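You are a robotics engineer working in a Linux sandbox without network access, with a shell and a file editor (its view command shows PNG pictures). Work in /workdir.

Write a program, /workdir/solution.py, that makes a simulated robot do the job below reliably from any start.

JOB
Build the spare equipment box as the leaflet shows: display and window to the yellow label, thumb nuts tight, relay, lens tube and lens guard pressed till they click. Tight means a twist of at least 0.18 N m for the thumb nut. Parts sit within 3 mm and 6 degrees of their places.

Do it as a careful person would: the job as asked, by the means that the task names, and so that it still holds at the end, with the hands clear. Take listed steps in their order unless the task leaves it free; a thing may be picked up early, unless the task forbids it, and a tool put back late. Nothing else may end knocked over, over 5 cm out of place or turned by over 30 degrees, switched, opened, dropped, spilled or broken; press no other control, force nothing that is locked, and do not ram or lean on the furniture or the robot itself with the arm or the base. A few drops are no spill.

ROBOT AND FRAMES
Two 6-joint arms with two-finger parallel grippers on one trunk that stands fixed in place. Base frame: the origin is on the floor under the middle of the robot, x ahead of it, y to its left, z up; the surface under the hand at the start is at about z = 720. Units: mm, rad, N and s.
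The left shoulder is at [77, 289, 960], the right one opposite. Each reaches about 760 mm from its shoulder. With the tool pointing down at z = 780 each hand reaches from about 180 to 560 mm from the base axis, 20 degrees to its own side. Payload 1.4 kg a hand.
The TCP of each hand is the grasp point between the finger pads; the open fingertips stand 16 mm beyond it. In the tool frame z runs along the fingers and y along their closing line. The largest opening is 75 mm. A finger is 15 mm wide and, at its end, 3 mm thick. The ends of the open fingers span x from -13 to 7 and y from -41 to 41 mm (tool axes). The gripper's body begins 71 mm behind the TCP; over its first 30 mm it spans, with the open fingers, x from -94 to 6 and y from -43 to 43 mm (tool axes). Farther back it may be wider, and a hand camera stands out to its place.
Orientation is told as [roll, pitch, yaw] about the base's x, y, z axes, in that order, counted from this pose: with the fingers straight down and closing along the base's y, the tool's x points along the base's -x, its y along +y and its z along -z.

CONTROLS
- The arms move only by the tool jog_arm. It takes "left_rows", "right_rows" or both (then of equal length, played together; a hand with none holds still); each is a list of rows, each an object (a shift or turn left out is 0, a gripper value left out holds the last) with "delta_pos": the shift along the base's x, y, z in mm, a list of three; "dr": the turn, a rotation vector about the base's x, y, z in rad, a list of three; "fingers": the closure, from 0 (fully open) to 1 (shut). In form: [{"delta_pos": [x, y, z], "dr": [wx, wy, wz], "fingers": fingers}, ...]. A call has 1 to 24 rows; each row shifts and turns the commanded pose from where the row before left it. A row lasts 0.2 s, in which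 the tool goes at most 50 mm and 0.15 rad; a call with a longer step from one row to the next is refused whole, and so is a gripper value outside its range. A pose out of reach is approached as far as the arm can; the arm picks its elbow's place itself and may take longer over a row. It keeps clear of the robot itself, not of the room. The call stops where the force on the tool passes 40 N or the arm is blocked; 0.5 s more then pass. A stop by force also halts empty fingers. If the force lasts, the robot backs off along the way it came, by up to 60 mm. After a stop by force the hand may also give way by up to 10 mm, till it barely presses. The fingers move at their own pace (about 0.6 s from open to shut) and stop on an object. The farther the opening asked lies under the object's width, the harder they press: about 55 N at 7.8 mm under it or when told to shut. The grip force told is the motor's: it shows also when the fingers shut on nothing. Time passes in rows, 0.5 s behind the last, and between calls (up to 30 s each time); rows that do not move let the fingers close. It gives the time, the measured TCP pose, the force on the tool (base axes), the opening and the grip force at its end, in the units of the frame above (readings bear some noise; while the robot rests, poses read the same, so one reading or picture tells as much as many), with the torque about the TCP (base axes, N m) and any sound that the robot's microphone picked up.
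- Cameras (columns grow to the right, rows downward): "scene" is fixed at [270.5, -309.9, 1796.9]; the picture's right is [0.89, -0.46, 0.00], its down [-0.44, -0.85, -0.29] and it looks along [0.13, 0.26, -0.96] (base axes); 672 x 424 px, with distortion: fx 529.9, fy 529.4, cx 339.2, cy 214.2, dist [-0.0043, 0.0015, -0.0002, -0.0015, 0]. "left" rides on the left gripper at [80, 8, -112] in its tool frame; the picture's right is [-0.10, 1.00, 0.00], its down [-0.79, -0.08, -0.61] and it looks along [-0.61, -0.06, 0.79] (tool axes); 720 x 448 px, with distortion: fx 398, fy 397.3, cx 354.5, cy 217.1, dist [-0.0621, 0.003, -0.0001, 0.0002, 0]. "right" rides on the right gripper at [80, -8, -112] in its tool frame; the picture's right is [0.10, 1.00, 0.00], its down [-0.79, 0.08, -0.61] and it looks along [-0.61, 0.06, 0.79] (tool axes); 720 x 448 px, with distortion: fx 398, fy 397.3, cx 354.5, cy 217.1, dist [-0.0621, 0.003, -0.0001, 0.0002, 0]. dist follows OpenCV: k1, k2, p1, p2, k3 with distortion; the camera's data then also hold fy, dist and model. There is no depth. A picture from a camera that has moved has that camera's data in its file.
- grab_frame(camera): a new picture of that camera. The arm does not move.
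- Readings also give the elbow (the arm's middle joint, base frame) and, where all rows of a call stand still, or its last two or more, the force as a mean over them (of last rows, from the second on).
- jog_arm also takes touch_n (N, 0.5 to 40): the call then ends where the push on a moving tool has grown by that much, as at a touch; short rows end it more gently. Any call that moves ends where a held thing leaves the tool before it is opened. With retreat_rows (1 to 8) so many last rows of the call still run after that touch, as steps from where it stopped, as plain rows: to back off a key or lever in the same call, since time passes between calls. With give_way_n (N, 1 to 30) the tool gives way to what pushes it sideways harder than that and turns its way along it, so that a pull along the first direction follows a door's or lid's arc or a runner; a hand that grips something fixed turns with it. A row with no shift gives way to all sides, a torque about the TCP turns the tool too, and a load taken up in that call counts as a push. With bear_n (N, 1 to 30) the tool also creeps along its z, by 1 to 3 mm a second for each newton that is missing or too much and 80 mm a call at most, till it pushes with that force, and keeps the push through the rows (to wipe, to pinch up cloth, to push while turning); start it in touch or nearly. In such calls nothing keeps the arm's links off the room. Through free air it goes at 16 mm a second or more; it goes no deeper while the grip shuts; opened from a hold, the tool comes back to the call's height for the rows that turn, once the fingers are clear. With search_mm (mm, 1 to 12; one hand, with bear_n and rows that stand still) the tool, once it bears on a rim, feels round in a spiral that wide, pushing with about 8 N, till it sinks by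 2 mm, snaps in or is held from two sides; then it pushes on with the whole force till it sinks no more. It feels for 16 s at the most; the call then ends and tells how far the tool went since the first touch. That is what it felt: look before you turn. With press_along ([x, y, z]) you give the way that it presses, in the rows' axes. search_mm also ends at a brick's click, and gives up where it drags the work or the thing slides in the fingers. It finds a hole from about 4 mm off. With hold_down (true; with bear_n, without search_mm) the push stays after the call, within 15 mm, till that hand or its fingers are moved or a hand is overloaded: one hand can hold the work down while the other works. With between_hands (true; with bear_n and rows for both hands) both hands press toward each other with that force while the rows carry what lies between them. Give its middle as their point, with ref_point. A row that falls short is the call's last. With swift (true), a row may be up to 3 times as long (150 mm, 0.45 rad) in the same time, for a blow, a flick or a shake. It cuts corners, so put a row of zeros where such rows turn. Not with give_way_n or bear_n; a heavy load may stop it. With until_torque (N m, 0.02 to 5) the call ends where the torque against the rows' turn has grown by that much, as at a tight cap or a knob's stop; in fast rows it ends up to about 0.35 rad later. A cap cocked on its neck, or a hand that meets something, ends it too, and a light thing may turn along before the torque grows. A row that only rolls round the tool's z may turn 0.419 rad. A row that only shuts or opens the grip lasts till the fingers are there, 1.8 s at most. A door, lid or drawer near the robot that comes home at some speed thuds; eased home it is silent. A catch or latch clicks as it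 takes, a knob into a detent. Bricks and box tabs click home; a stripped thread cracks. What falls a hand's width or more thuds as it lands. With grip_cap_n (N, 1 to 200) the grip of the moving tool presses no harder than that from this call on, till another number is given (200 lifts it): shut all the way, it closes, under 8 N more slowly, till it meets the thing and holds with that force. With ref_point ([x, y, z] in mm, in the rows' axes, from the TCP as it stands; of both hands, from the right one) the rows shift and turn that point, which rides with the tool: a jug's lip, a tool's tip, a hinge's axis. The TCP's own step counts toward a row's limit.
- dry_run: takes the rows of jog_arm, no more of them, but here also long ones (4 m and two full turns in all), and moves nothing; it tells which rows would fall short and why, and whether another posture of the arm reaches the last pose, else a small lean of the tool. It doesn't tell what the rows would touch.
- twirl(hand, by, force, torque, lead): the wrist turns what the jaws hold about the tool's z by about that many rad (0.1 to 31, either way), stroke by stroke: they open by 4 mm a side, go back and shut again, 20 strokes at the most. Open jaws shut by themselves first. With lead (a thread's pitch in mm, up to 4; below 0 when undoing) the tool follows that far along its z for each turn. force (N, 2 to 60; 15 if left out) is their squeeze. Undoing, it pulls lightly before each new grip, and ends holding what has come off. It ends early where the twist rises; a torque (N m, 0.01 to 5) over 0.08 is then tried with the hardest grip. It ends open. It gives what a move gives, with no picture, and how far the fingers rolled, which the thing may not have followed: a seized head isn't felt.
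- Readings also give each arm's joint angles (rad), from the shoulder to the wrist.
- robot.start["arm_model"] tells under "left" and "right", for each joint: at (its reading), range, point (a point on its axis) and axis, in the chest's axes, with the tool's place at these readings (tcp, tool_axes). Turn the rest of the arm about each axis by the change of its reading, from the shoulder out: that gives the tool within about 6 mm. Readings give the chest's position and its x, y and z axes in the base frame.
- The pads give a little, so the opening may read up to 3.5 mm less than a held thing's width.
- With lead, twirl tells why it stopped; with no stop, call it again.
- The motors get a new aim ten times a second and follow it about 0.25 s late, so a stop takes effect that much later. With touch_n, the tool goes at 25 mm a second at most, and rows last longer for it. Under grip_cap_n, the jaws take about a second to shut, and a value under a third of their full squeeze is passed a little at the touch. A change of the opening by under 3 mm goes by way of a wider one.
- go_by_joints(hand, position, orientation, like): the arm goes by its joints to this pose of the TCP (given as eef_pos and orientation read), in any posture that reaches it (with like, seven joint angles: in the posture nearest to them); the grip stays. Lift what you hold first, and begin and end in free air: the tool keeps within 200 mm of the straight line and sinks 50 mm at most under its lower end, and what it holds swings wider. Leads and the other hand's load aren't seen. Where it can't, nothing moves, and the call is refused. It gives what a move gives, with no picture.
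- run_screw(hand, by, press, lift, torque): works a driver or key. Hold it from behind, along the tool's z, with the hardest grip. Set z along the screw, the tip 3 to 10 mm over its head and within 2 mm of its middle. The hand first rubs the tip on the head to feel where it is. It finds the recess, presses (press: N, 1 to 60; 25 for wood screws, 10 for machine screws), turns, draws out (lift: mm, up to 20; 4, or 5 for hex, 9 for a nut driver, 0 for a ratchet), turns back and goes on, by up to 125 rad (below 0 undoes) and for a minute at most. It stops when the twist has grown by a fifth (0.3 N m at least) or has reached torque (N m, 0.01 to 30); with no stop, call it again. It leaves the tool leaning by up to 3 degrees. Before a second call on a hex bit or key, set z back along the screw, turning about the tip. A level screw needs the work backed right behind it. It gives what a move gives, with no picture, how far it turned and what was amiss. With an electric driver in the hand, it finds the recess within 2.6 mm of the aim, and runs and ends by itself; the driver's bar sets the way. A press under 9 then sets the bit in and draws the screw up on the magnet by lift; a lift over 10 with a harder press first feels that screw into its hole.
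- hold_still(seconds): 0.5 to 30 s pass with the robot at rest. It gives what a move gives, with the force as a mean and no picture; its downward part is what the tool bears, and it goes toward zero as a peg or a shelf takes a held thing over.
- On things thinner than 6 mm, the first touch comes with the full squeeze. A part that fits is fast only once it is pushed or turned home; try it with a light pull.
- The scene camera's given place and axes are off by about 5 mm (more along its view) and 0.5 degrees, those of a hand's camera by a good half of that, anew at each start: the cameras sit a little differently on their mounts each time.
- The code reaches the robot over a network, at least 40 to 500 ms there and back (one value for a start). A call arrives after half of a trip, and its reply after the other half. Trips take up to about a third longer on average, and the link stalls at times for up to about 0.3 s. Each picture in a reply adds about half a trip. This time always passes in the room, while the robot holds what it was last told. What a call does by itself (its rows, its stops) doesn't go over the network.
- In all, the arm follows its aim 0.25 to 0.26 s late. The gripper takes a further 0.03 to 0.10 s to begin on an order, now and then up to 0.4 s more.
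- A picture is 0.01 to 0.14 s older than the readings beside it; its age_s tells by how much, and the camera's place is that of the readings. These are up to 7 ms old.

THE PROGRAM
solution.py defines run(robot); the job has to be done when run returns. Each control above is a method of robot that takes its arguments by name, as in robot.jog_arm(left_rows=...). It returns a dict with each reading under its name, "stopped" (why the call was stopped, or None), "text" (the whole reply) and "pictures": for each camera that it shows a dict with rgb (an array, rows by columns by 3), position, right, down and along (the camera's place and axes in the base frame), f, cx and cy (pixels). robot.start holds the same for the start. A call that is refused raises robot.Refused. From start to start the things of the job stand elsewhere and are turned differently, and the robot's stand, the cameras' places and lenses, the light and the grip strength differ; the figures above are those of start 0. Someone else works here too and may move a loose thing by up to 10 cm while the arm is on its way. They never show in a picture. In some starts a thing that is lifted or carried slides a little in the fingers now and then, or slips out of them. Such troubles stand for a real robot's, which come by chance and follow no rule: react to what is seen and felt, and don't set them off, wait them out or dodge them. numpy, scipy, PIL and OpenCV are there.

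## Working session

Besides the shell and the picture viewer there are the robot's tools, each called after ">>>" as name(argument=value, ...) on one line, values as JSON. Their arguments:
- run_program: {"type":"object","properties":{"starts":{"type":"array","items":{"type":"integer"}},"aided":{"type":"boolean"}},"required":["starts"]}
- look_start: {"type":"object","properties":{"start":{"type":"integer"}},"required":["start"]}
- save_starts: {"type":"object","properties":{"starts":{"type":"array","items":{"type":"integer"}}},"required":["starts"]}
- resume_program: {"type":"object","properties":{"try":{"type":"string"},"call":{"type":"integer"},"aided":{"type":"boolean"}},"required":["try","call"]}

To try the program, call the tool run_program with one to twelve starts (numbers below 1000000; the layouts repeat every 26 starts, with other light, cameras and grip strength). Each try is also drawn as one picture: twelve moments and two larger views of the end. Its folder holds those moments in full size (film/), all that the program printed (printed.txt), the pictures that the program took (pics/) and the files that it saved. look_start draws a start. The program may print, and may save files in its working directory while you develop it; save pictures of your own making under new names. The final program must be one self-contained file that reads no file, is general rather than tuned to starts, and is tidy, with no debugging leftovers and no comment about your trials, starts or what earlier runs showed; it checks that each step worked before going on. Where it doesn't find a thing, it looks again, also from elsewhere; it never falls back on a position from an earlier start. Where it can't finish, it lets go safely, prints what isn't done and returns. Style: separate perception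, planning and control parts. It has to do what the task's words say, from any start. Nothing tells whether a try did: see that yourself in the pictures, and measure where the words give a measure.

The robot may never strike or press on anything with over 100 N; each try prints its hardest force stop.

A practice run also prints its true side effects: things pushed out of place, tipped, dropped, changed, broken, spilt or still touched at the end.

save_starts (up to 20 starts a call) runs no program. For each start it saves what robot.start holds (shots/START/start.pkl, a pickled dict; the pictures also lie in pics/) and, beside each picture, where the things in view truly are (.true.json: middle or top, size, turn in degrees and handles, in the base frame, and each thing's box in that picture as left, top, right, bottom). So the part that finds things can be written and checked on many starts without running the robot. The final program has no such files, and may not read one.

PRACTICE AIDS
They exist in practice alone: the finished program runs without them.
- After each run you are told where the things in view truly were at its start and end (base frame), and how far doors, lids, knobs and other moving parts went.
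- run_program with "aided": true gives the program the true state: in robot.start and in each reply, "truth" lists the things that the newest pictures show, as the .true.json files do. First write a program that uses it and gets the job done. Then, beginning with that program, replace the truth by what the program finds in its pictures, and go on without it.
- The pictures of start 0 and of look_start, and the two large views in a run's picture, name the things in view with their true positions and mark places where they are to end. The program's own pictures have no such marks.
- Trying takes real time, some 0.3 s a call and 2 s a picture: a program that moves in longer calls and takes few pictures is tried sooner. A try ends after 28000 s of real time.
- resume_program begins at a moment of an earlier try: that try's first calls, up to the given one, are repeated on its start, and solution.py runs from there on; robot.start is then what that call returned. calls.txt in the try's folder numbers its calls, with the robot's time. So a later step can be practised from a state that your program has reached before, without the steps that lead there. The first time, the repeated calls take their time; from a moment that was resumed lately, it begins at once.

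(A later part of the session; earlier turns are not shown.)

```bash
cd /workdir; cat src/g_detect.py src/h_survey.py
```

```text
# ======================================================================================
# Perception: finding parts by colour and outline
# ======================================================================================

# Colours are told against the table's: log(red / green), log(blue / green), log(brightness).
ANY = 9.0
TONES = {
    "black": ((-0.1, 0.35), (-0.1, 0.3), (-ANY, -0.95)),
    "charcoal": ((0.03, 0.35), (0.0, 0.25), (-ANY, -0.25)),
    "grey": ((0.0, 0.25), (0.02, 0.22), (-0.35, ANY)),
    "white": ((-0.02, 0.3), (-0.05, 0.22), (0.1, ANY)),
    "yellow": ((0.05, 0.55), (-ANY, -0.28), (-ANY, ANY)),
    "orange": ((0.5, 1.15), (-ANY, -0.18), (-ANY, ANY)),
    "red": ((0.55, ANY), (-0.3, 0.3), (-ANY, ANY)),
    "green": ((-ANY, -0.22), (-ANY, -0.22), (-ANY, ANY)),
    "slate": ((-0.32, -0.02), (0.14, 0.45), (-1.1, ANY)),
    "blue": ((-ANY, -0.3), (0.42, ANY), (-ANY, ANY)),
    "table": ((-0.13, 0.085), (-0.13, 0.085), (-1.1, 0.9)),
}
# Where each kind shows which colour: (colours, radius, height, on a side or on top, middle).
PAINTS = {
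    "damper": [("black", 9.9, 8, "side"), ("black charcoal grey", 6.7, 14.7, "top")],
    "sleeve": [("white", 5.2, 45.6, "top")],
    "nut": [("yellow", 8.5, 13.9, "top"), ("yellow", 12.4, 9, "side")],
    "guard": [("yellow", 8.5, 13.2, "top"), ("yellow", 12.9, 7, "side")],
    "cell": [("green", 6.8, 12, "side"), ("green", 6.8, 24, "side")],
    "drier": [("slate", 8.8, 17, "side"), ("white", 4, 32.8, "top")],
    "tube": [("red", 7.8, 13, "side"), ("red", 6.4, 23.8, "top")],
    "relay": [("orange", 6, 30.1, "top")],
    "gauge": [("grey white", 14, 35.4, "top"), ("red black charcoal", 1.5, 41.5, "top")],
    "plate": [("blue", 12, 4.4, "top", GAUGE_SEAT)],
    "hood": [("grey white", 10, 49.6, "top", (40, 0)), ("grey white", 10, 49.6, "top", (-40, 0)),
             ("black charcoal", 3, 66.9, "top", (0, HOOD_HANDLE_Y))],
    "bracket": [("grey white", 28, 19.3, "top")],
}
# For the small kinds: the colours of the blob that gives one away, its radius and its height.
BLOBS = {"damper": ("black charcoal", 9, 9), "nut": ("yellow", 12, 10), "guard": ("yellow", 12, 9),
         "cell": ("green", 6.5, 17), "drier": ("slate", 6, 8), "tube": ("red", 7.5, 14),
         "relay": ("orange", 10, 24), "sleeve": (None, 7, 45.6)}
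# For the large kinds: the height of the face whose outline gives one away.
FACES = {"bracket": 19.3, "hood": 49.6, "plate": 4.4, "gauge": 35.4}


class Grid:
    """Square cells over a part of the table. Maps on it have a row for each y and a column for each x."""

    def __init__(self, low, high, cell=2.0):
        self.low, self.cell = np.array(low, float), cell
        self.size = tuple(int(n) for n in np.ceil((np.array(high) - self.low) / cell / 8) * 8)

    def place(self, column, row):
        return self.low + self.cell * np.stack([column, row], -1)

    def cells(self, points):
        return (points[..., :2] - self.low) / self.cell

    def points(self):
        return self.place(*np.meshgrid(*map(np.arange, self.size)))

    def pixels(self, picture, z):
        """Each cell's pixel at the level z, and whether the picture shows it."""
        coarse = self.place(*np.meshgrid(*[np.arange(-4.5, n + 8, 8) for n in self.size]))
        local = picture.pose.inv()(np.dstack([coarse, np.full(coarse.shape[:2], z)]))
        pixels = np.where(local[..., 2:] > 40, picture.pixels(local), -1e4).astype(np.float32)
        pixels = cv2.resize(pixels, None, fx=8, fy=8)[8:-8, 8:-8]
        return pixels, cv2.remap(picture.free, pixels, None, cv2.INTER_NEAREST)


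WORK_AREA = Grid((180, -720), (860, 520))
FLOOR = Grid((20, -800), (908, 760), 1.0)


def table_colour(pictures):
    """The table's colour as one camera sees it."""
    points = Grid((260, -540), (700, 320), 16).points.reshape(-1, 2)
    points = np.column_stack([points, np.full(len(points), TABLE_Z)])
    return np.median(np.vstack([p.colours(p.project(points[visible(p, points, ())])) for p in pictures]), 0)


def tones_of(picture, rgb):
    r, g, b = np.moveaxis(np.log((rgb + np.float32(6)) / (picture.table + 6).astype(np.float32)), -1, 0)
    return r - g, b - g, (r + g + b) / 3


def likeness(tones, names):
    """How well tones match one of the named colours, from 0 to 1."""
    def one(name):
        inside = [np.minimum(tone - low, high - tone) / soft
                  for tone, (low, high), soft in zip(tones, TONES[name], (0.06, 0.06, 0.2))]
        return np.clip(np.minimum.reduce(inside) + 0.5, 0, 1)
    return np.maximum.reduce([one(name) for name in names.split()])


def paint_points(pose, eye, radius, z, face, middle=(0, 0)):
    """Points on a ring of a part's side or top, as far as it faces the eye."""
    away = pose.inv()(eye)
    a = np.arctan2(away[1], away[0]) + np.linspace(-1, 1, 9) * (0.7 if face == "side" else 2.8)
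    points = pose(np.column_stack([middle[0] + radius * np.cos(a), middle[1] + radius * np.sin(a), 0 * a + z]))
    return points if face == "side" or away[2] > z + 0.2 * norm(away) else points[:0]


def seen_tones(picture, points, blockers=()):
    return tones_of(picture, picture.colours(picture.project(points[visible(picture, points, blockers)])))


def colour_match(pictures, kind, pose, blockers=()):
    """How well the pictures show the kind's colours at this pose, from 0 to 1."""
    matches = []
    for names, *place in PAINTS[kind]:
        values = np.concatenate([likeness(seen_tones(p, paint_points(pose, p.pose.p, *place), blockers), names)
                                 for p in pictures])
        if len(values):
            matches.append((values.sum() + 0.5) / (len(values) + 1))
    return float(np.mean(matches) + min(matches)) / 2 if matches else 0.5


def ring_mean(image, cell, inner, outer):
    n = int(outer / cell + 1)
    radius = np.hypot(*np.mgrid[-n:n + 1, -n:n + 1]) * cell
    kernel = np.clip(np.minimum(outer - radius, radius - inner) / cell + 0.5, 0, 1)
    return cv2.filter2D(image, -1, (kernel / kernel.sum()).astype(np.float32))


def peaks(image, width, least, most):
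    """Columns and rows of the highest local maxima."""
    rows, columns = np.nonzero((image >= cv2.dilate(image, np.ones((width, width), np.uint8))) & (image > least))
    order = np.argsort(-image[rows, columns])[:most]
    return columns[order], rows[order]


def blob_map(picture, kind, grid, level):
    """How much each cell looks like a blob of a small part's colour and size, and whether it shows well."""
    names, radius, z = BLOBS[kind]
    pixels, shown = grid.pixels(picture, level + z)
    tones = tones_of(picture, cv2.remap(picture.rgb, pixels, None, cv2.INTER_LINEAR))
    if names:
        cue = cv2.GaussianBlur(likeness(tones, names) * shown, (0, 0), 0.3 * radius / grid.cell)
        value = ring_mean(cue, grid.cell, -9, radius) - 1.2 * ring_mean(cue, grid.cell, 1.7 * radius, 2.2 * radius)
    else:
        hole, rim, outside = (ring_mean(tones[2], grid.cell, *r) for r in ((-9, 2), (4, 6.5), (8.5, 11)))
        value = cv2.dilate(2 * (rim - np.maximum(hole, outside)) * (rim > -0.1), np.ones((3, 3), np.uint8))
    shown = shown * (np.hypot(*(grid.points - picture.pose.p[:2]).T).T < 1.8 * (picture.pose.p[2] - TABLE_Z))
    return np.clip(value, 0, 1) * shown, shown


def blob_guesses(pictures, kind, grid, level):
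    """Poses at which the pictures, taken together, show a blob of a small part's colour and size."""
    values, shown = map(sum, zip(*(blob_map(picture, kind, grid, level) for picture in pictures)))
    value = cv2.blur((values / (shown + 0.5)).astype(np.float32), (3, 3))
    return [upright(*place, level) for place in grid.place(*peaks(value, 7, 0.06, 2 * COUNTS[kind] + 6))]


def face_guesses(pictures, kind, grid, level=TABLE_Z, most=10):
    """Poses at which the outline of a large part's face shows in the pictures taken together."""
    z, sums, weights = FACES[kind], 0.0, 0.4
    for picture in pictures:
        pixels, shown = grid.pixels(picture, level + z)
        shown = cv2.erode(shown, np.ones((3, 3), np.uint8))
        layers = edge_layers(cv2.remap(picture.rgb, pixels, None, cv2.INTER_LINEAR, borderMode=cv2.BORDER_REPLICATE), shown)
        sums = sums + np.array([cv2.dilate(layer, np.ones((3, 3), np.uint8)) for layer in layers], np.float32)
        weights = weights + shown.astype(np.float32)
    layers = np.pad(sums / weights / 255, ((0, 0), (64, 64), (64, 64)))
    points, ways, _ = SHAPES[kind].edges(1e4 * UP, 9.0)
    face = np.abs(points[:, 2] - z) < 0.1
    yaws = np.linspace(-np.pi, np.pi, 2 * int(SHAPES[kind].reach * 0.6), endpoint=False)
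    best, best_yaw = np.zeros(grid.size[::-1], np.float32), np.zeros(grid.size[::-1])
    for yaw in yaws:
        shifts = np.round(points[face] @ rot_z(yaw).T / grid.cell).astype(int) + 64
        value = np.zeros_like(best)
        for (column, row, _), layer in zip(shifts, layer_of(ways[face] @ rot_z(yaw + np.pi / 2).T)):
            value += layers[layer, row:row + grid.size[1], column:column + grid.size[0]]
        best_yaw[value > best] = yaw
        best = np.maximum(best, value)
    columns, rows = peaks(cv2.blur(best, (3, 3)), 11, 0.15 * face.sum(), most)
    return [upright(*place, level, yaw) for place, yaw in zip(grid.place(columns, rows), best_yaw[rows, columns])]


def best_views(pictures, shape, pose, blockers, most=5):
    """The pictures that show most of a shape from nearest."""
    corners = pose(shape.corners)
    worth = {p: visible(p, corners, blockers).mean() ** 2 / norm(p.pose.p - pose.p) for p in pictures if in_view(p, shape, pose)}
    return sorted((p for p in worth if worth[p] > 0), key=worth.get, reverse=True)[:most]


def check_guess(pictures, kind, guess, blockers=()):
    """Fits a part near a guessed pose. The fit's score also counts its colours."""
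    shape = SHAPES[kind]
    pictures = best_views(pictures, shape, guess, blockers)
    if not pictures or colour_match(pictures, kind, guess, blockers) < 0.12:
        return Fit(guess)
    freedom = freedom_of((3, 3, 0), (0, 0, 3)) if kind in FACES else freedom_of((3.5, 3.5, 2), (0, 0, 12))
    fit = fit_shape(pictures, shape, guess, freedom, blockers)
    rise = fit.pose.p[2] - guess.p[2]
    return Fit(fit.pose.raised(-rise * (abs(rise) < 3)), fit.score * colour_match(pictures, kind, fit.pose, blockers), fit.count)


def distinct(items, place_of, distance):
    """Those items that lie farther than the distance from all kept before them."""
    kept = []
    for item in items:
        if all(norm(place_of(item)[:2] - place_of(other)[:2]) > distance for other in kept):
            kept.append(item)
    return kept


def ranked(fits, kind):
    fits = sorted((fit for fit in fits if fit.count), key=lambda fit: -fit.weight)
    return distinct(fits, lambda fit: footing(kind, fit.pose), 10)


def find(pictures, kind, grid=WORK_AREA, blockers=(), level=TABLE_Z):
    """All places that look like an upright part of this kind on this level, the likeliest first."""
    guesses = (face_guesses if kind in FACES else blob_guesses)(pictures, kind, grid, level)
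    yaws = np.arange(6) * np.pi / 6 if kind == "relay" else (0, np.pi) if kind in ("plate", "hood") else (0,)
    return ranked((check_guess(pictures, kind, g @ Pose(R=rot_z(yaw)), blockers) for g in guesses for yaw in yaws), kind)


# ======================================================================================
# Perception: the whole table
# ======================================================================================

FOUND = 0.3
LOW_LEVELS = [TABLE_Z, TABLE_Z + 8]
# The marked area on a part's front side: half its width, its y, its least and greatest height.
FRONTS = {"bracket": (28, -52.4, 7, 14), "gauge": (34, -19.4, 6, 34)}


def overall(scores):
    """How well a whole picture agreed with the belief."""
    return sum(score * count for score, count in scores.values()) / (sum(count for _, count in scores.values()) + 20)


def find_bracket(pictures):
    """The picture in which the bracket shows best while the cameras are only roughly known, and its fit there."""
    best, middle = (None, Fit(Pose())), WORK_AREA.points.mean((0, 1))
    centres = {picture: picture.on_level(picture.centre - (0, 60), TABLE_Z)[:2] for picture in pictures}
    for picture, centre in sorted(centres.items(), key=lambda entry: norm(entry[1] - middle)):
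        for guess in face_guesses([picture], "bracket", Grid(centre - 330, centre + 330, 3.0), most=3):
            if colour_match([picture], "bracket", guess) > 0.2:
                fit = fit_shape([picture], SHAPES["bracket"], guess, freedom_of((4, 4, 6), (1.5, 1.5, 2)))
                best = max(best, (picture, fit), key=lambda entry: entry[1].weight * (entry[1].count > 150))
        if best[1].weight > 0.62:
            break
    return best


def calibrate(belief, pictures, first=None):
    """Learns from those pictures that agree with the parts known so far, and gives them."""
    def shown(picture):
        belief.aim(picture)
        return np.inf if picture is first else len(expected_edges(picture, belief.placed(belief.standing())))

    used = []
    for picture in 2 * sorted(pictures, key=shown, reverse=True):
        if picture not in used:
            belief.note_joints(picture.side, picture.joints)
            kept = belief.mean.copy(), belief.cov.copy()
            if overall(belief.observe(picture)) > 0.4:
                used.append(picture)
            else:
                belief.mean, belief.cov = kept
                belief.aim(picture)
    return used


def is_free(kind, pose, placed):
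    """Whether no known part is in the place of this one."""
    points = pose(SHAPES[kind].middle + 0.5 * (SHAPES[kind].corners - SHAPES[kind].middle))
    return all((shape.distance(there.inv()(points)) < 0).mean() < 0.3 for shape, there in placed)


def name_parts(belief, pictures, kinds, level=TABLE_Z):
    """Finds the lost parts of these kinds. A place that looks like two kinds goes to the one that it suits better."""
    lost, known = [t for t in belief.things if t.where == "lost" and t.kind in kinds], belief.placed(belief.standing())
    fits = {kind: [fit for fit in find(pictures, kind, blockers=known, level=level) if fit.weight > FOUND and is_free(kind, fit.pose, known)]
            for kind in {thing.kind for thing in lost}}
    places = distinct([fit.pose.p for found in fits.values() for fit in found], lambda place: place, 10)
    table = [[next((fit for fit in fits[thing.kind] if norm(fit.pose.p[:2] - place[:2]) <= 10), Fit(None))
              for place in places] for thing in lost]
    weights = np.reshape([[fit.weight for fit in row] for row in table], (len(lost), len(places)))
    for row, column in zip(*linear_sum_assignment(weights, maximize=True)):
        if weights[row, column] > 0:
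            belief.put(lost[row], table[row][column].pose)


def map_table(belief, pictures):
    """Works out the hands' errors and the parts' places together. Gives whether the bracket was found."""
    first, fit = find_bracket(pictures)
    if fit.weight < 0.4:
        return False
    belief.put(belief.of_kind("bracket")[0], upright(*fit.pose.p[:2], yaw=fit.pose.yaw), shift=25, turn=4)
    own, shares = [p for p in pictures if p.side == first.side], {side: 0.4 if side == first.side else 1.0 for side in SIDES}
    calibrate(belief, own, first)
    belief.doubt(shares, 3.0)
    calibrate(belief, own, first)
    name_parts(belief, own, FACES)
    calibrate(belief, pictures)
    for kinds, level in ((FACES, TABLE_Z), (BLOBS, TABLE_Z), *((COUNTS, level) for level in LOW_LEVELS)):
        if any(thing.where == "lost" and thing.kind in kinds for thing in belief.things):
            name_parts(belief, pictures, kinds, level)
            belief.doubt(dict.fromkeys(SIDES, 0.4), 2.0)
            calibrate(belief, pictures)
    return True


def levels_near(belief, thing):
    """The heights on which a part may have come to rest round the place where it was."""
    under = [t for t in belief.standing([thing]) if t.kind in FACES and norm((belief.pose(t).p - belief.pose(thing).p)[:2]) < t.shape.radius + 60]
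    return LOW_LEVELS + [t.z + FACES[t.kind] for t in under if thing.kind != "bracket"]


def locate(belief, pictures, thing, grid, levels, guesses=()):
    """The best fit of a part that may stand or lie on any of these levels, or at one of the guessed poses."""
    kind = thing.kind
    others = belief.placed(belief.standing(belief.assembly() if kind == "bracket" else [thing]))
    fits = [check_guess(pictures, kind, guess, others) for guess in guesses]
    for level in levels:
        fits += find(pictures, kind, grid, others, level)
    return max((fit for fit in fits if is_free(kind, fit.pose, others)), key=lambda fit: fit.weight, default=Fit(None))


def display_match(colours):
    """How much a patch with one sample a millimetre looks like the gauge's framed display."""
    pattern = np.ones((23, 63), np.float32)
    pattern[2:-1, 1:] = 0
    pattern[4:-3, 3:50] = 0.8
    brightness = np.log(colours.mean(2) + 6)
    return cv2.matchTemplate(brightness, cv2.GaussianBlur(pattern, (0, 0), 1.2), cv2.TM_CCOEFF_NORMED).max()


def front_evidence(pictures, kind, pose, blockers):
    """Above 0 if the front's mark shows on the side where this pose has it, below 0 if it belongs on the other."""
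    half, y, low, high = FRONTS[kind]
    x, z = np.meshgrid(np.arange(-half, half + 1), np.arange(low, high + 1))
    mark, total = np.dstack([x, np.full(x.shape, y), z]), 0.0
    for picture, (sign, turned) in itertools.product(pictures, ((1, pose), (-1, pose @ Pose(R=rot_z(np.pi))))):
        eye = turned.inv()(picture.pose.p) - mark.mean((0, 1))
        detail = picture.focal[0] * -eye[1] / (eye @ eye)
        if detail > 0.25 and visible(picture, turned(mark[::3, ::3].reshape(-1, 3)), blockers).mean() > 0.9:
            colours = picture.colours(picture.project(turned(mark)))
            match = display_match(colours) if kind == "gauge" else likeness(tones_of(picture, colours), "yellow").mean()
            total += sign * min(detail / 0.5, 1) * np.clip((match - 0.4) / 0.3, -1, 1)
    return total


def table_votes(picture, placed):
    """For each pixel, its votes for and against the bare table. A known part counts a little for it."""
    table = likeness(tones_of(picture, cv2.blur(picture.rgb, (3, 3))), "table") > 0.5
    votes = np.dstack([5 * table, 5 * ~table, ~table]).astype(np.uint8)
    for shape, pose in placed:
        for hull in shape.hulls if in_view(picture, shape, pose) else ():
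            outline = cv2.convexHull(np.round(picture.project(pose(hull))).astype(np.int32))
            cv2.fillConvexPoly(votes, outline, (1, 0, 0))
            cv2.polylines(votes, [outline], True, (1, 0, 0), 7)
    return votes * picture.free[..., None]


def clutter_map(pictures, placed):
    """On the floor's grid: how high other things stand on each cell, and whether it is bare table.

    A cell is filled up to the first level through which the table shows. What fewer than two pictures
    speak for is taken to be of middling height at the most."""
    grid = Grid(FLOOR.low, FLOOR.low + FLOOR.size, 3.0)
    levels = np.array([0, 12, 22, 35, 50, 70, 100, 140, 200, 280], np.float32)
    votes = np.zeros((len(levels), *grid.size[::-1], 3), np.int16)
    for picture in pictures:
        ballot = table_votes(picture, placed)
        votes += np.array([cv2.remap(ballot, grid.pixels(picture, TABLE_Z + level)[0], None, cv2.INTER_NEAREST) for level in levels])
    clear, filled, witnesses = np.moveaxis(votes, -1, 0)
    empty = (4 * clear > filled) | ((witnesses < 2) & (levels[:, None, None] >= 70))
    empty[-1] = True
    heights = cv2.morphologyEx(levels[empty.argmax(0)], cv2.MORPH_OPEN, np.ones((2, 2), np.uint8))
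    x, y = grid.points[0, :, 0], grid.points[:, 0, 1]
    front_edge = x[(x < 330) & ((heights[np.abs(y) < 450] > 0).mean(0) > 0.6)].max(initial=FLOOR.low[0])
    beyond = np.broadcast_to(x < front_edge + 12, heights.shape)
    maps = np.where(beyond, 0, heights), ((heights == 0) & ~beyond).astype(np.uint8)
    return [cv2.resize(image, FLOOR.size, interpolation=cv2.INTER_NEAREST) for image in maps]
```

```bash
cd /workdir; cat src/k_room.py src/l_grips.py
```

```text
# ======================================================================================
# Planning: free space
# ======================================================================================

FIXED = "fixed"
ROBOT_BODY = [Box((-100, -425, 0), (170, 425, 155)), Cylinder(70, 0, 300, 60, 300), Cylinder(70, 0, 300, 60, -300)]
# Clearances: level, upright.
FINGER_MARGIN, BODY_MARGIN, TRAVEL_MARGIN = (2, 1.4), (7, 5), (16, 14)


def disc(radius):
    return cv2.getStructuringElement(cv2.MORPH_ELLIPSE, (2 * int(radius) + 1,) * 2)


def floor_cells(points):
    """Rows and columns on the floor's grid."""
    cells = np.clip(np.round(FLOOR.cells(points)).astype(int), 0, np.array(FLOOR.size) - 1)
    return cells[..., 1], cells[..., 0]


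def paint_hull(image, corners, value, grow=0):
    outline = cv2.convexHull(np.round(FLOOR.cells(corners) * 16).astype(np.int32))
    cv2.fillConvexPoly(image, outline, value, shift=4)
    if grow:
        cv2.polylines(image, [outline], True, value, 2 * grow, shift=4)


class Clutter:
    """What is not part of the job: how high it stands over the table, and where the table is bare."""

    def __init__(self, heights, bare):
        self.plain, self.bare = heights.astype(np.uint16), bare.copy()
        for solid in ROBOT_BODY:
            paint_hull(self.plain, solid.corners(), solid.corners()[:, 2].max())
        self.heights = {level: cv2.dilate(self.plain, disc(level)) for level, _ in (FINGER_MARGIN, BODY_MARGIN, TRAVEL_MARGIN)}

    def without(self, corners):
        """The clutter less the small patches that a part with these corners turns out to have been."""
        _, patches, sizes, _ = cv2.connectedComponentsWithStats((self.plain > 0).astype(np.uint8))
        under = np.zeros_like(self.bare)
        paint_hull(under, corners, 1)
        gone = np.isin(patches, [n for n in np.unique(patches[under > 0]) if sizes[n, cv2.CC_STAT_AREA] < 4 * under.sum() + 600])
        return Clutter(self.plain * ~gone, self.bare | gone)

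    def rim(self):
        """Points along the outline of all that stands on the table."""
        outlines = cv2.findContours((self.heights[FINGER_MARGIN[0]] > 0).astype(np.uint8), cv2.RETR_LIST, cv2.CHAIN_APPROX_NONE)[0]
        places = FLOOR.place(*np.vstack([np.zeros((1, 2))] + [outline[::8, 0] for outline in outlines]).T)
        return np.column_stack([places, np.full(len(places), TABLE_Z)])


class Room:
    """Height maps of the table with parts on it. What clears them also clears them from straight above."""

    def __init__(self, clutter, poses):
        self.clutter = clutter
        hulls = [(pose(hull), thing) for thing, pose in poses.items() for hull in thing.shape.hulls]
        hulls.sort(key=lambda entry: entry[0][:, 2].max())
        self.owners = [FIXED] + [thing for _, thing in hulls]
        self.tops = np.array([TABLE_Z] + [corners[:, 2].max() for corners, _ in hulls])
        self.maps = {level: np.zeros(FLOOR.size[::-1], np.uint8) for level in clutter.heights}
        for (level, image), (number, (corners, _)) in itertools.product(self.maps.items(), enumerate(hulls, 1)):
            paint_hull(image, corners, number, level)

    def blockers(self, points, margin):
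        """The parts that come within the margin of these points; FIXED stands for all else."""
        level, gap = margin
        cells, low = floor_cells(points), points[:, 2] - gap
        numbers = self.maps[level][cells]
        found = {self.owners[n] for n in np.unique(numbers[low < self.tops[numbers]])}
        return found | ({FIXED} if (low < TABLE_Z + self.clutter.heights[level][cells]).any() else set())

    def hand_blockers(self, side, tool, opening):
        return self.blockers(tool(finger_points(opening)), FINGER_MARGIN) | self.blockers(tool(body_points(side)), BODY_MARGIN)

    def clearance(self, reserved=()):
        """For each cell, the distance to the nearest part, clutter, table edge or reserved hull."""
        free = (self.clutter.bare & (self.maps[FINGER_MARGIN[0]] == 0)).astype(np.uint8)
        for corners in reserved:
            paint_hull(free, corners, 0)
        return cv2.distanceTransform(free, cv2.DIST_L2, 5)


@functools.cache
def one_finger():
    points = []
    for z in np.concatenate([np.arange(FINGER_TIP, -20, -3), np.arange(-20, -66, -5)]):
        far, thick = (np.interp(-z, -FINGER[:, 0], FINGER[:, n]) for n in (1, 2))
        step = 3.5 if z > -20 else 6
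        points += [(x, y, z) for x in np.linspace(far, FINGER_FRONT, int((FINGER_FRONT - far) / step) + 2)
                   for y in np.linspace(0, thick, int(thick / step) + 2)]
    return np.array(points)


def finger_points(opening):
    finger = one_finger() + (0, opening / 2, 0)
    return np.vstack([finger, finger * (1, -1, 1)])


@functools.cache
def body_points(side):
    """Points on the gripper's body, the wrist, the camera's stalk and the camera."""
    x, y, _ = MOUNTS[side].p
    cube = MOUNTS[side](Box((-10, -10, -20), (10, 10, 0)).skin(10))
    boxes = Box((-94, -45, -101), (6, 45, -68)), Box((-84, -40, -205), (-4, 40, -101)), Box((0, y - 8, -140), (x, y + 8, -120))
    return np.vstack([cube, *(box.skin(12) for box in boxes)])


def hand_touches(side, tool, opening, shape, pose):
    """Whether the open hand comes too near to this one shape."""
    local = pose.inv() @ tool
    return (shape.distance(local(finger_points(opening))).min() < 1.2
            or shape.distance(local(body_points(side))).min() < 6)


# ======================================================================================
# Planning: paths
# ======================================================================================

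def joints_for(belief, side, tool):
    """The joint readings at which the hand truly has this pose, or None if it can't."""
    found = belief.joints_at(side, tool)
    return found[1] if found and all(map(within_limits, found)) else None


def between(a, b, share):
    return Pose(a.p + share * (b.p - a.p), rot_of(share * vector_of(b.R @ a.R.T)) @ a.R)


def lifted(belief, side, tool, level):
    """The pose raised to at least this level and drawn in until the arm reaches it with no less ease."""
    bearing, _ = polar_of(side, tool.p)
    found = belief.joints_at(side, tool)
    elbow = min(EASY_ELBOW, found[1][2] - 0.03) if found else EASY_ELBOW
    for back in range(0, 200, 10):
        raised = tool.raised(max(level - tool.p[2], 0)).shifted(rot_z(bearing) @ (-back, 0, 0))
        joints = joints_for(belief, side, raised)
        if joints is not None and joints[2] > elbow:
            return raised
    return None


def viewpoints(belief, point, distance=330.0, rolls=(0.0, 0.9, -0.9), tilt=0.0):
    """Sides and tool poses from which a point shows well above the fingers, those nearest to the tilt first."""
    found = []
    for side, roll in itertools.product(SIDES, rolls):
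        for lean in sorted(np.arange(-0.15, 0.8, 0.075), key=lambda lean: abs(lean - tilt)):
            axes = tool_axes(polar_of(side, point)[0] + roll, lean)
            tool = Pose(point - axes @ (MOUNTS[side].p + distance * rot_y(-0.45)[:, 2]), axes)
            joints = joints_for(belief, side, tool)
            if joints is not None and joints[2] > EASY_ELBOW and 200 < tool.p[0] < 640 and tool.p[2] > TABLE_Z + 125:
                found.append((abs(lean - tilt) + 0.1 * abs(roll), side, tool))
                break
    return [entry[1:] for entry in sorted(found, key=lambda entry: entry[0])]


def side_views(belief, pose):
    """Viewpoints from which a part's front or back shows, those that face it most squarely first."""
    views = viewpoints(belief, pose.p + 15 * UP, 300.0, (0.0, 0.7, -0.7, 1.4, -1.4), 0.3)
    return sorted(views, key=lambda view: -abs(unit(pose.inv()(view[1](MOUNTS[view[0]].p)))[1]))


def plan_route(belief, room, side, start, goal, opening, load=()):
    """The lowest clear way across: the poses over start and goal between which the joints turn evenly.

    load holds the corners of what is carried, in the tool's frame."""
    cloud = np.vstack([finger_points(opening)[::3], body_points(side)[::2], np.reshape(load, (-1, 3))])
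    for level in np.arange(max(start.p[2], goal.p[2]) - 60, 1080, 15):
        ends = [lifted(belief, side, tool, level) for tool in (start, goal)]
        if None in ends:
            break
        a, b = (belief.joints_at(side, tool)[0] for tool in ends)
        across = (belief.frame(side) @ forward(side, q) for q in np.linspace(a, b, int(np.abs(b - a).max() / 0.03) + 2))
        slanted = [between(tool, end, share) for tool, end in zip((start, goal), ends)
                   for share in (0.25, 0.5, 0.75) if norm(tool.p[:2] - end.p[:2]) > 1]
        if not (any(room.blockers(tool(cloud), TRAVEL_MARGIN) for tool in across)
                or any(room.blockers(tool(cloud), FINGER_MARGIN) for tool in slanted)):
            return ends
    return None


# ======================================================================================
# Planning: grips
# ======================================================================================

@dataclass(frozen=True)
class Hold:
    """Where a part can be pinched. The fingers stay above `floor`; `across` is their closing line, if only one fits."""
    width: float
    floor: float
    across: float = None
    at: tuple = (0.0, 0.0)
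    cost: float = 0.0


ALONG_X, ALONG_Y = 0.0, np.pi / 2
HOLDS = {
    "damper": [Hold(20, 3.5)],
    "sleeve": [Hold(14, 22), Hold(14, 31, cost=0.5)],
    "nut": [Hold(25, 4.5)],
    "cell": [Hold(14, 14)],
    "drier": [Hold(18, 14)],
    "relay": [Hold(18, 14, ALONG_Y), Hold(24, 14, ALONG_X)],
    "tube": [Hold(16, 7)],
    "guard": [Hold(26, 3.5)],
    "gauge": [Hold(39.5, 18, ALONG_Y), Hold(9.5, 37, cost=3)],
    "plate": [Hold(46.7, 6.5, ALONG_Y, GAUGE_SEAT), Hold(23.4, 6.5, at=DRIER_SEAT, cost=3),
              Hold(19.6, 6.5, at=CELL_SEAT, cost=3)],
    "hood": [Hold(15, 53, ALONG_Y, (0.0, HOOD_HANDLE_Y)), Hold(44, 53, ALONG_X, (0.0, HOOD_HANDLE_Y), cost=0.5)],
    "bracket": [Hold(5, 27, at=stud) for stud in STUDS],
}
ORIENTED = ("plate", "gauge", "hood")
TILTS = np.radians([0, 10, 20, 28, 35, 41, 46, 50, 53, 56, 60, 64])
BUILD_TILTS = TILTS[:1]
# Tilts a quarter turn apart at which both the camera and the gripper's body clear the table.
TIPPED = {np.radians(a): np.radians(b) for a, b in ((52, -38), (-38, 52))}
LOWEST_PINCH = 11.5
NUT_REST, NUT_PITCH, NUT_OPENING = 6.0, 1.0, 35.0
HEADINGS = np.radians(np.arange(-105, 106, 15))
PICK_GAPS, RELEASE_GAPS = (10.0, 6.5, 4.0), (5.0, 3.0)


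@dataclass
class Grip:
    """A hand's way to hold a part at one pose.

    `up` is the upward direction in the part's frame, `clear` how far the hand must rise to be over the part."""
    side: str
    hold: Hold
    tilt: float
    heading: float
    tool: Pose
    opening: float
    up: np.ndarray
    clear: float
    blockers: set
    cost: float
    key: tuple


def holds_at(kind, pose):
    """The level frame in which a part at this pose has its holds, and the holds."""
    if not toppled(pose):
        return pose, HOLDS[kind]
    on_head = pose.lean > 2.4
    x, y, _ = pose.R[:, 0 if on_head else 2]
    frame = upright(*footing(kind, pose), np.arctan2(y, x))
    length, width, height = np.ptp(frame.inv()(pose(SHAPES[kind].corners)), axis=0)
    floor = max(height / 2, LOWEST_PINCH) - 9.5
    if not on_head:
        return frame, [Hold(width, floor, ALONG_Y)]
    return frame, [Hold(width, floor)] if HOLDS[kind][0].across is None else [Hold(width, floor, ALONG_Y), Hold(length, floor, ALONG_X)]


def grip_tool(hold, frame, heading, tilt):
    axes = tool_axes(heading, tilt)
    height = hold.floor + 7 * np.cos(tilt) + 6.5 * abs(np.sin(tilt))
    return Pose(frame((*hold.at, height)) - axes @ PINCH, axes)


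def make_grip(belief, room, thing, pose, side, hold, heading, tilt, gaps, rise, tool=None):
    """This grip with its best opening, or None if the arm can't take it and rise from it.

    Two grips with the same key hold a part in the same way."""
    tool = tool or grip_tool(hold, holds_at(thing.kind, pose)[0], heading, tilt)
    joints = [joints_for(belief, side, tool.raised(z)) for z in (0, rise)]
    if any(q is None for q in joints):
        return None
    bend = min(q[2] for q in joints) - STRAIGHT_ELBOW
    cost = hold.cost + 3 * abs(tilt) + 0.3 * joints[0][5] ** 2 + abs(joints[0][4]) + 6 * max(0.55 - bend, 0)
    key = side, hold, tilt, round(np.degrees(heading - pose.yaw)) % 360 if thing.kind in ORIENTED else 0
    clear = pose(thing.shape.corners)[:, 2].max() - tool(one_finger())[:, 2].min() + 4
    best = None
    for number, gap in enumerate(gaps):
        opening = min(hold.width + 2 * gap, FULL_OPENING)
        blockers = room.hand_blockers(side, tool, opening)
        if FIXED not in blockers and not hand_touches(side, tool, opening, thing.shape, pose):
            grip = Grip(side, hold, tilt, heading, tool, opening, pose.R[2], clear, blockers, cost + number + 10 * len(blockers), key)
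            best = grip if best is None or grip.cost < best.cost else best
            if not blockers:
                break
    return best


def headings_for(side, hold, frame):
    if hold.across is None:
        return polar_of(side, frame((*hold.at, 0)))[0] + HEADINGS
    return frame.yaw + hold.across + np.array([-1, 1]) * np.pi / 2


def grips_at(belief, room, thing, pose, tilts=TILTS, gaps=PICK_GAPS, rise=50.0):
    """The grips that can take the part at this pose or leave it there, the best first."""
    frame, holds = holds_at(thing.kind, pose)
    grips = []
    for side, hold in itertools.product(SIDES, holds):
        for heading in headings_for(side, hold, frame):
            made = (make_grip(belief, room, thing, pose, side, hold, heading, tilt, gaps, rise) for tilt in tilts)
            grips += itertools.islice(filter(None, made), 3)
    return sorted(grips, key=lambda grip: grip.cost)


def tipping_grips(belief, room, thing, pose):
    """The grips with which a toppled part can be tipped a quarter turn towards upright, the best first."""
    frame, holds = holds_at(thing.kind, pose)
    grips = []
    for side, hold, tilt in itertools.product(SIDES, holds, TIPPED):
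        for heading in headings_for(side, hold, frame):
            quarter = tool_axes(heading, TIPPED[tilt]) @ tool_axes(heading, tilt).T
            after = head_up(thing.kind, resting(thing.kind, quarter @ pose.R, np.zeros(3)))
            if after.lean < pose.lean - 0.7:
                short = max(LOWEST_PINCH - after(thing.shape.middle)[2], 0)
                tool = grip_tool(hold, frame, heading, tilt).shifted(short * quarter[2])
                grips.append(make_grip(belief, room, thing, pose, side, hold, heading, tilt, PICK_GAPS, 40.0, tool))
    return sorted(filter(None, grips), key=lambda grip: grip.cost)


def followed(grip, planned, pose):
    """The tool's pose for a grip that was planned with the part at another pose."""
    if grip.hold.across is None:
        return grip.tool.shifted(pose((*grip.hold.at, 0)) - planned((*grip.hold.at, 0)))
    return pose @ planned.inv() @ grip.tool


def nut_tool(side, pose, angle):
    """The tool's pose on a nut, rolled by an angle from the arm's bearing."""
    return grip_tool(HOLDS["nut"][0], pose.raised(0.5), polar_of(side, pose.p)[0] + angle, 0.0)


def roll_range(belief, side, pose):
    """The least and the greatest angle to which the hand can roll round a nut at this pose."""
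    def limit(angles):
        joints = (joints_for(belief, side, nut_tool(side, pose.raised(NUT_REST), angle)) for angle in angles)
        count = len(list(itertools.takewhile(lambda q: q is not None and q[2] > STRAIGHT_ELBOW + 0.25, joints)))
        return angles[max(count - 1, 0)]

    return limit(np.linspace(-0.4, -1.6, 13)), limit(np.linspace(0.4, 1.6, 13))


def best_by_key(grips):
    return {grip.key: grip for grip in reversed(grips) if not grip.blockers}


# ======================================================================================
# Planning: carrying a part
# ======================================================================================

SPOT_GRID = Grid((230, -680), (710, 640), 12).points.reshape(-1, 2)
EASY_REACH = (260.0, 450.0)


@dataclass
class Move:
    """One hand takes a part with one grip and leaves it at a pose with the matching one."""
    thing: Thing
    pick: Grip
    place: Grip
    pose: Pose


def free_spots(room, thing, giver, takers, reserved, near, most=14):
    """Places on the table for a part, within the giver's reach and as near to a taker as may be."""
    spare = room.clearance(reserved)[floor_cells(SPOT_GRID)] - thing.shape.radius
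    reach = {side: np.linalg.norm(SPOT_GRID - ARM_BASE[side][:2], axis=1) for side in SIDES}
    awkward = {side: np.abs(r - np.clip(r, *EASY_REACH)) for side, r in reach.items()}
    cost = (np.minimum.reduce([awkward[side] for side in takers]) / 10 + awkward[giver] / 40
            + np.maximum(45 - spare, 0) / 5 + np.linalg.norm(SPOT_GRID - near[:2], axis=1) / 400)
    spots = []
    for n in np.argsort(cost):
        if spare[n] > 10 and all(norm(SPOT_GRID[n] - spot) > 35 for spot in spots):
            spots.append(SPOT_GRID[n])
            if len(spots) == most:
                break
    return spots


def table_places(belief, room, thing, pose, pick, spot, tilt):
    """The ways in which a part held with this grip can be put down at a spot with this tilt, the best first."""
    for turn in sorted(HEADINGS, key=abs):
        heading = polar_of(pick.side, spot)[0] + turn
        there = resting(thing.kind, tool_axes(heading, tilt) @ tool_axes(pick.heading, pick.tilt).T @ pose.R, np.array([*spot, TABLE_Z]))
        place = make_grip(belief, room, thing, there, pick.side, pick.hold, heading, tilt, RELEASE_GAPS[:1], 50.0,
                          there @ pose.inv() @ pick.tool)
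        if place and not place.blockers:
            yield Move(thing, pick, place, there)


def table_move(belief, room, thing, picks, suits=None, takers=SIDES, reserved=(), tipped=False):
    """A move to a free spot with one of these grips; if it can be, to a pose that suits what comes next."""
    pose, first = belief.pose(thing), None
    for pick in sorted(best_by_key(picks).values(), key=lambda grip: grip.cost + 4 * (grip.side not in takers))[:5]:
        for spot in free_spots(room, thing, pick.side, takers, reserved, pose.p):
            for move in table_places(belief, room, thing, pose, pick, spot, TIPPED[pick.tilt] if tipped else pick.tilt):
                first = first or move
                if suits is None or suits(head_up(thing.kind, move.pose)):
                    return move
                if pick.hold.across is None and thing.kind not in ORIENTED and not toppled(move.pose):
                    break
    return first


def return_move(belief, room, thing, grip, load):
    """The move that puts a held part on a free spot the way it was taken up, or None."""
    pose = grip.tool @ load
    pose = Pose(pose.p, rot_of(np.cross(pose.R @ grip.up, UP)) @ pose.R)
    grip = replace(grip, tool=pose @ load.inv())
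    spots = free_spots(room, thing, grip.side, [grip.side], (), pose.p)
    return next((move for spot in spots for move in table_places(belief, room, thing, pose, grip, spot, grip.tilt)), None)


def righting_move(belief, room, thing):
    """The next move towards standing a toppled part up, or None; and the grips that were thought of."""
    def can_go_on(pose):
        return not toppled(pose) or best_by_key(tipping_grips(belief, room, thing, pose))

    pose = belief.pose(thing)
    move = table_move(belief, room, thing, tipping_grips(belief, room, thing, pose), can_go_on, tipped=True)
    picks = grips_at(belief, room, thing, pose)
    return move or table_move(belief, room, thing, picks, can_go_on), picks


def seating_move(belief, room, thing, pose, rise):
    """The next move towards a seat at this pose, or None; and the grips that were thought of."""
    def can_go_on(there):
        return set(places) & set(best_by_key(grips_at(belief, room, thing, there, BUILD_TILTS)))

    places = best_by_key(grips_at(belief, room, thing, pose, BUILD_TILTS, RELEASE_GAPS, rise))
    picks = grips_at(belief, room, thing, belief.pose(thing))
    moves = [Move(thing, pick, places[key], pose) for key, pick in best_by_key(picks).items() if key in places]
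    if moves:
        return min(moves, key=lambda move: move.pick.cost + move.place.cost), picks
    return places and table_move(belief, room, thing, picks, can_go_on, {key[0] for key in places}), picks
```

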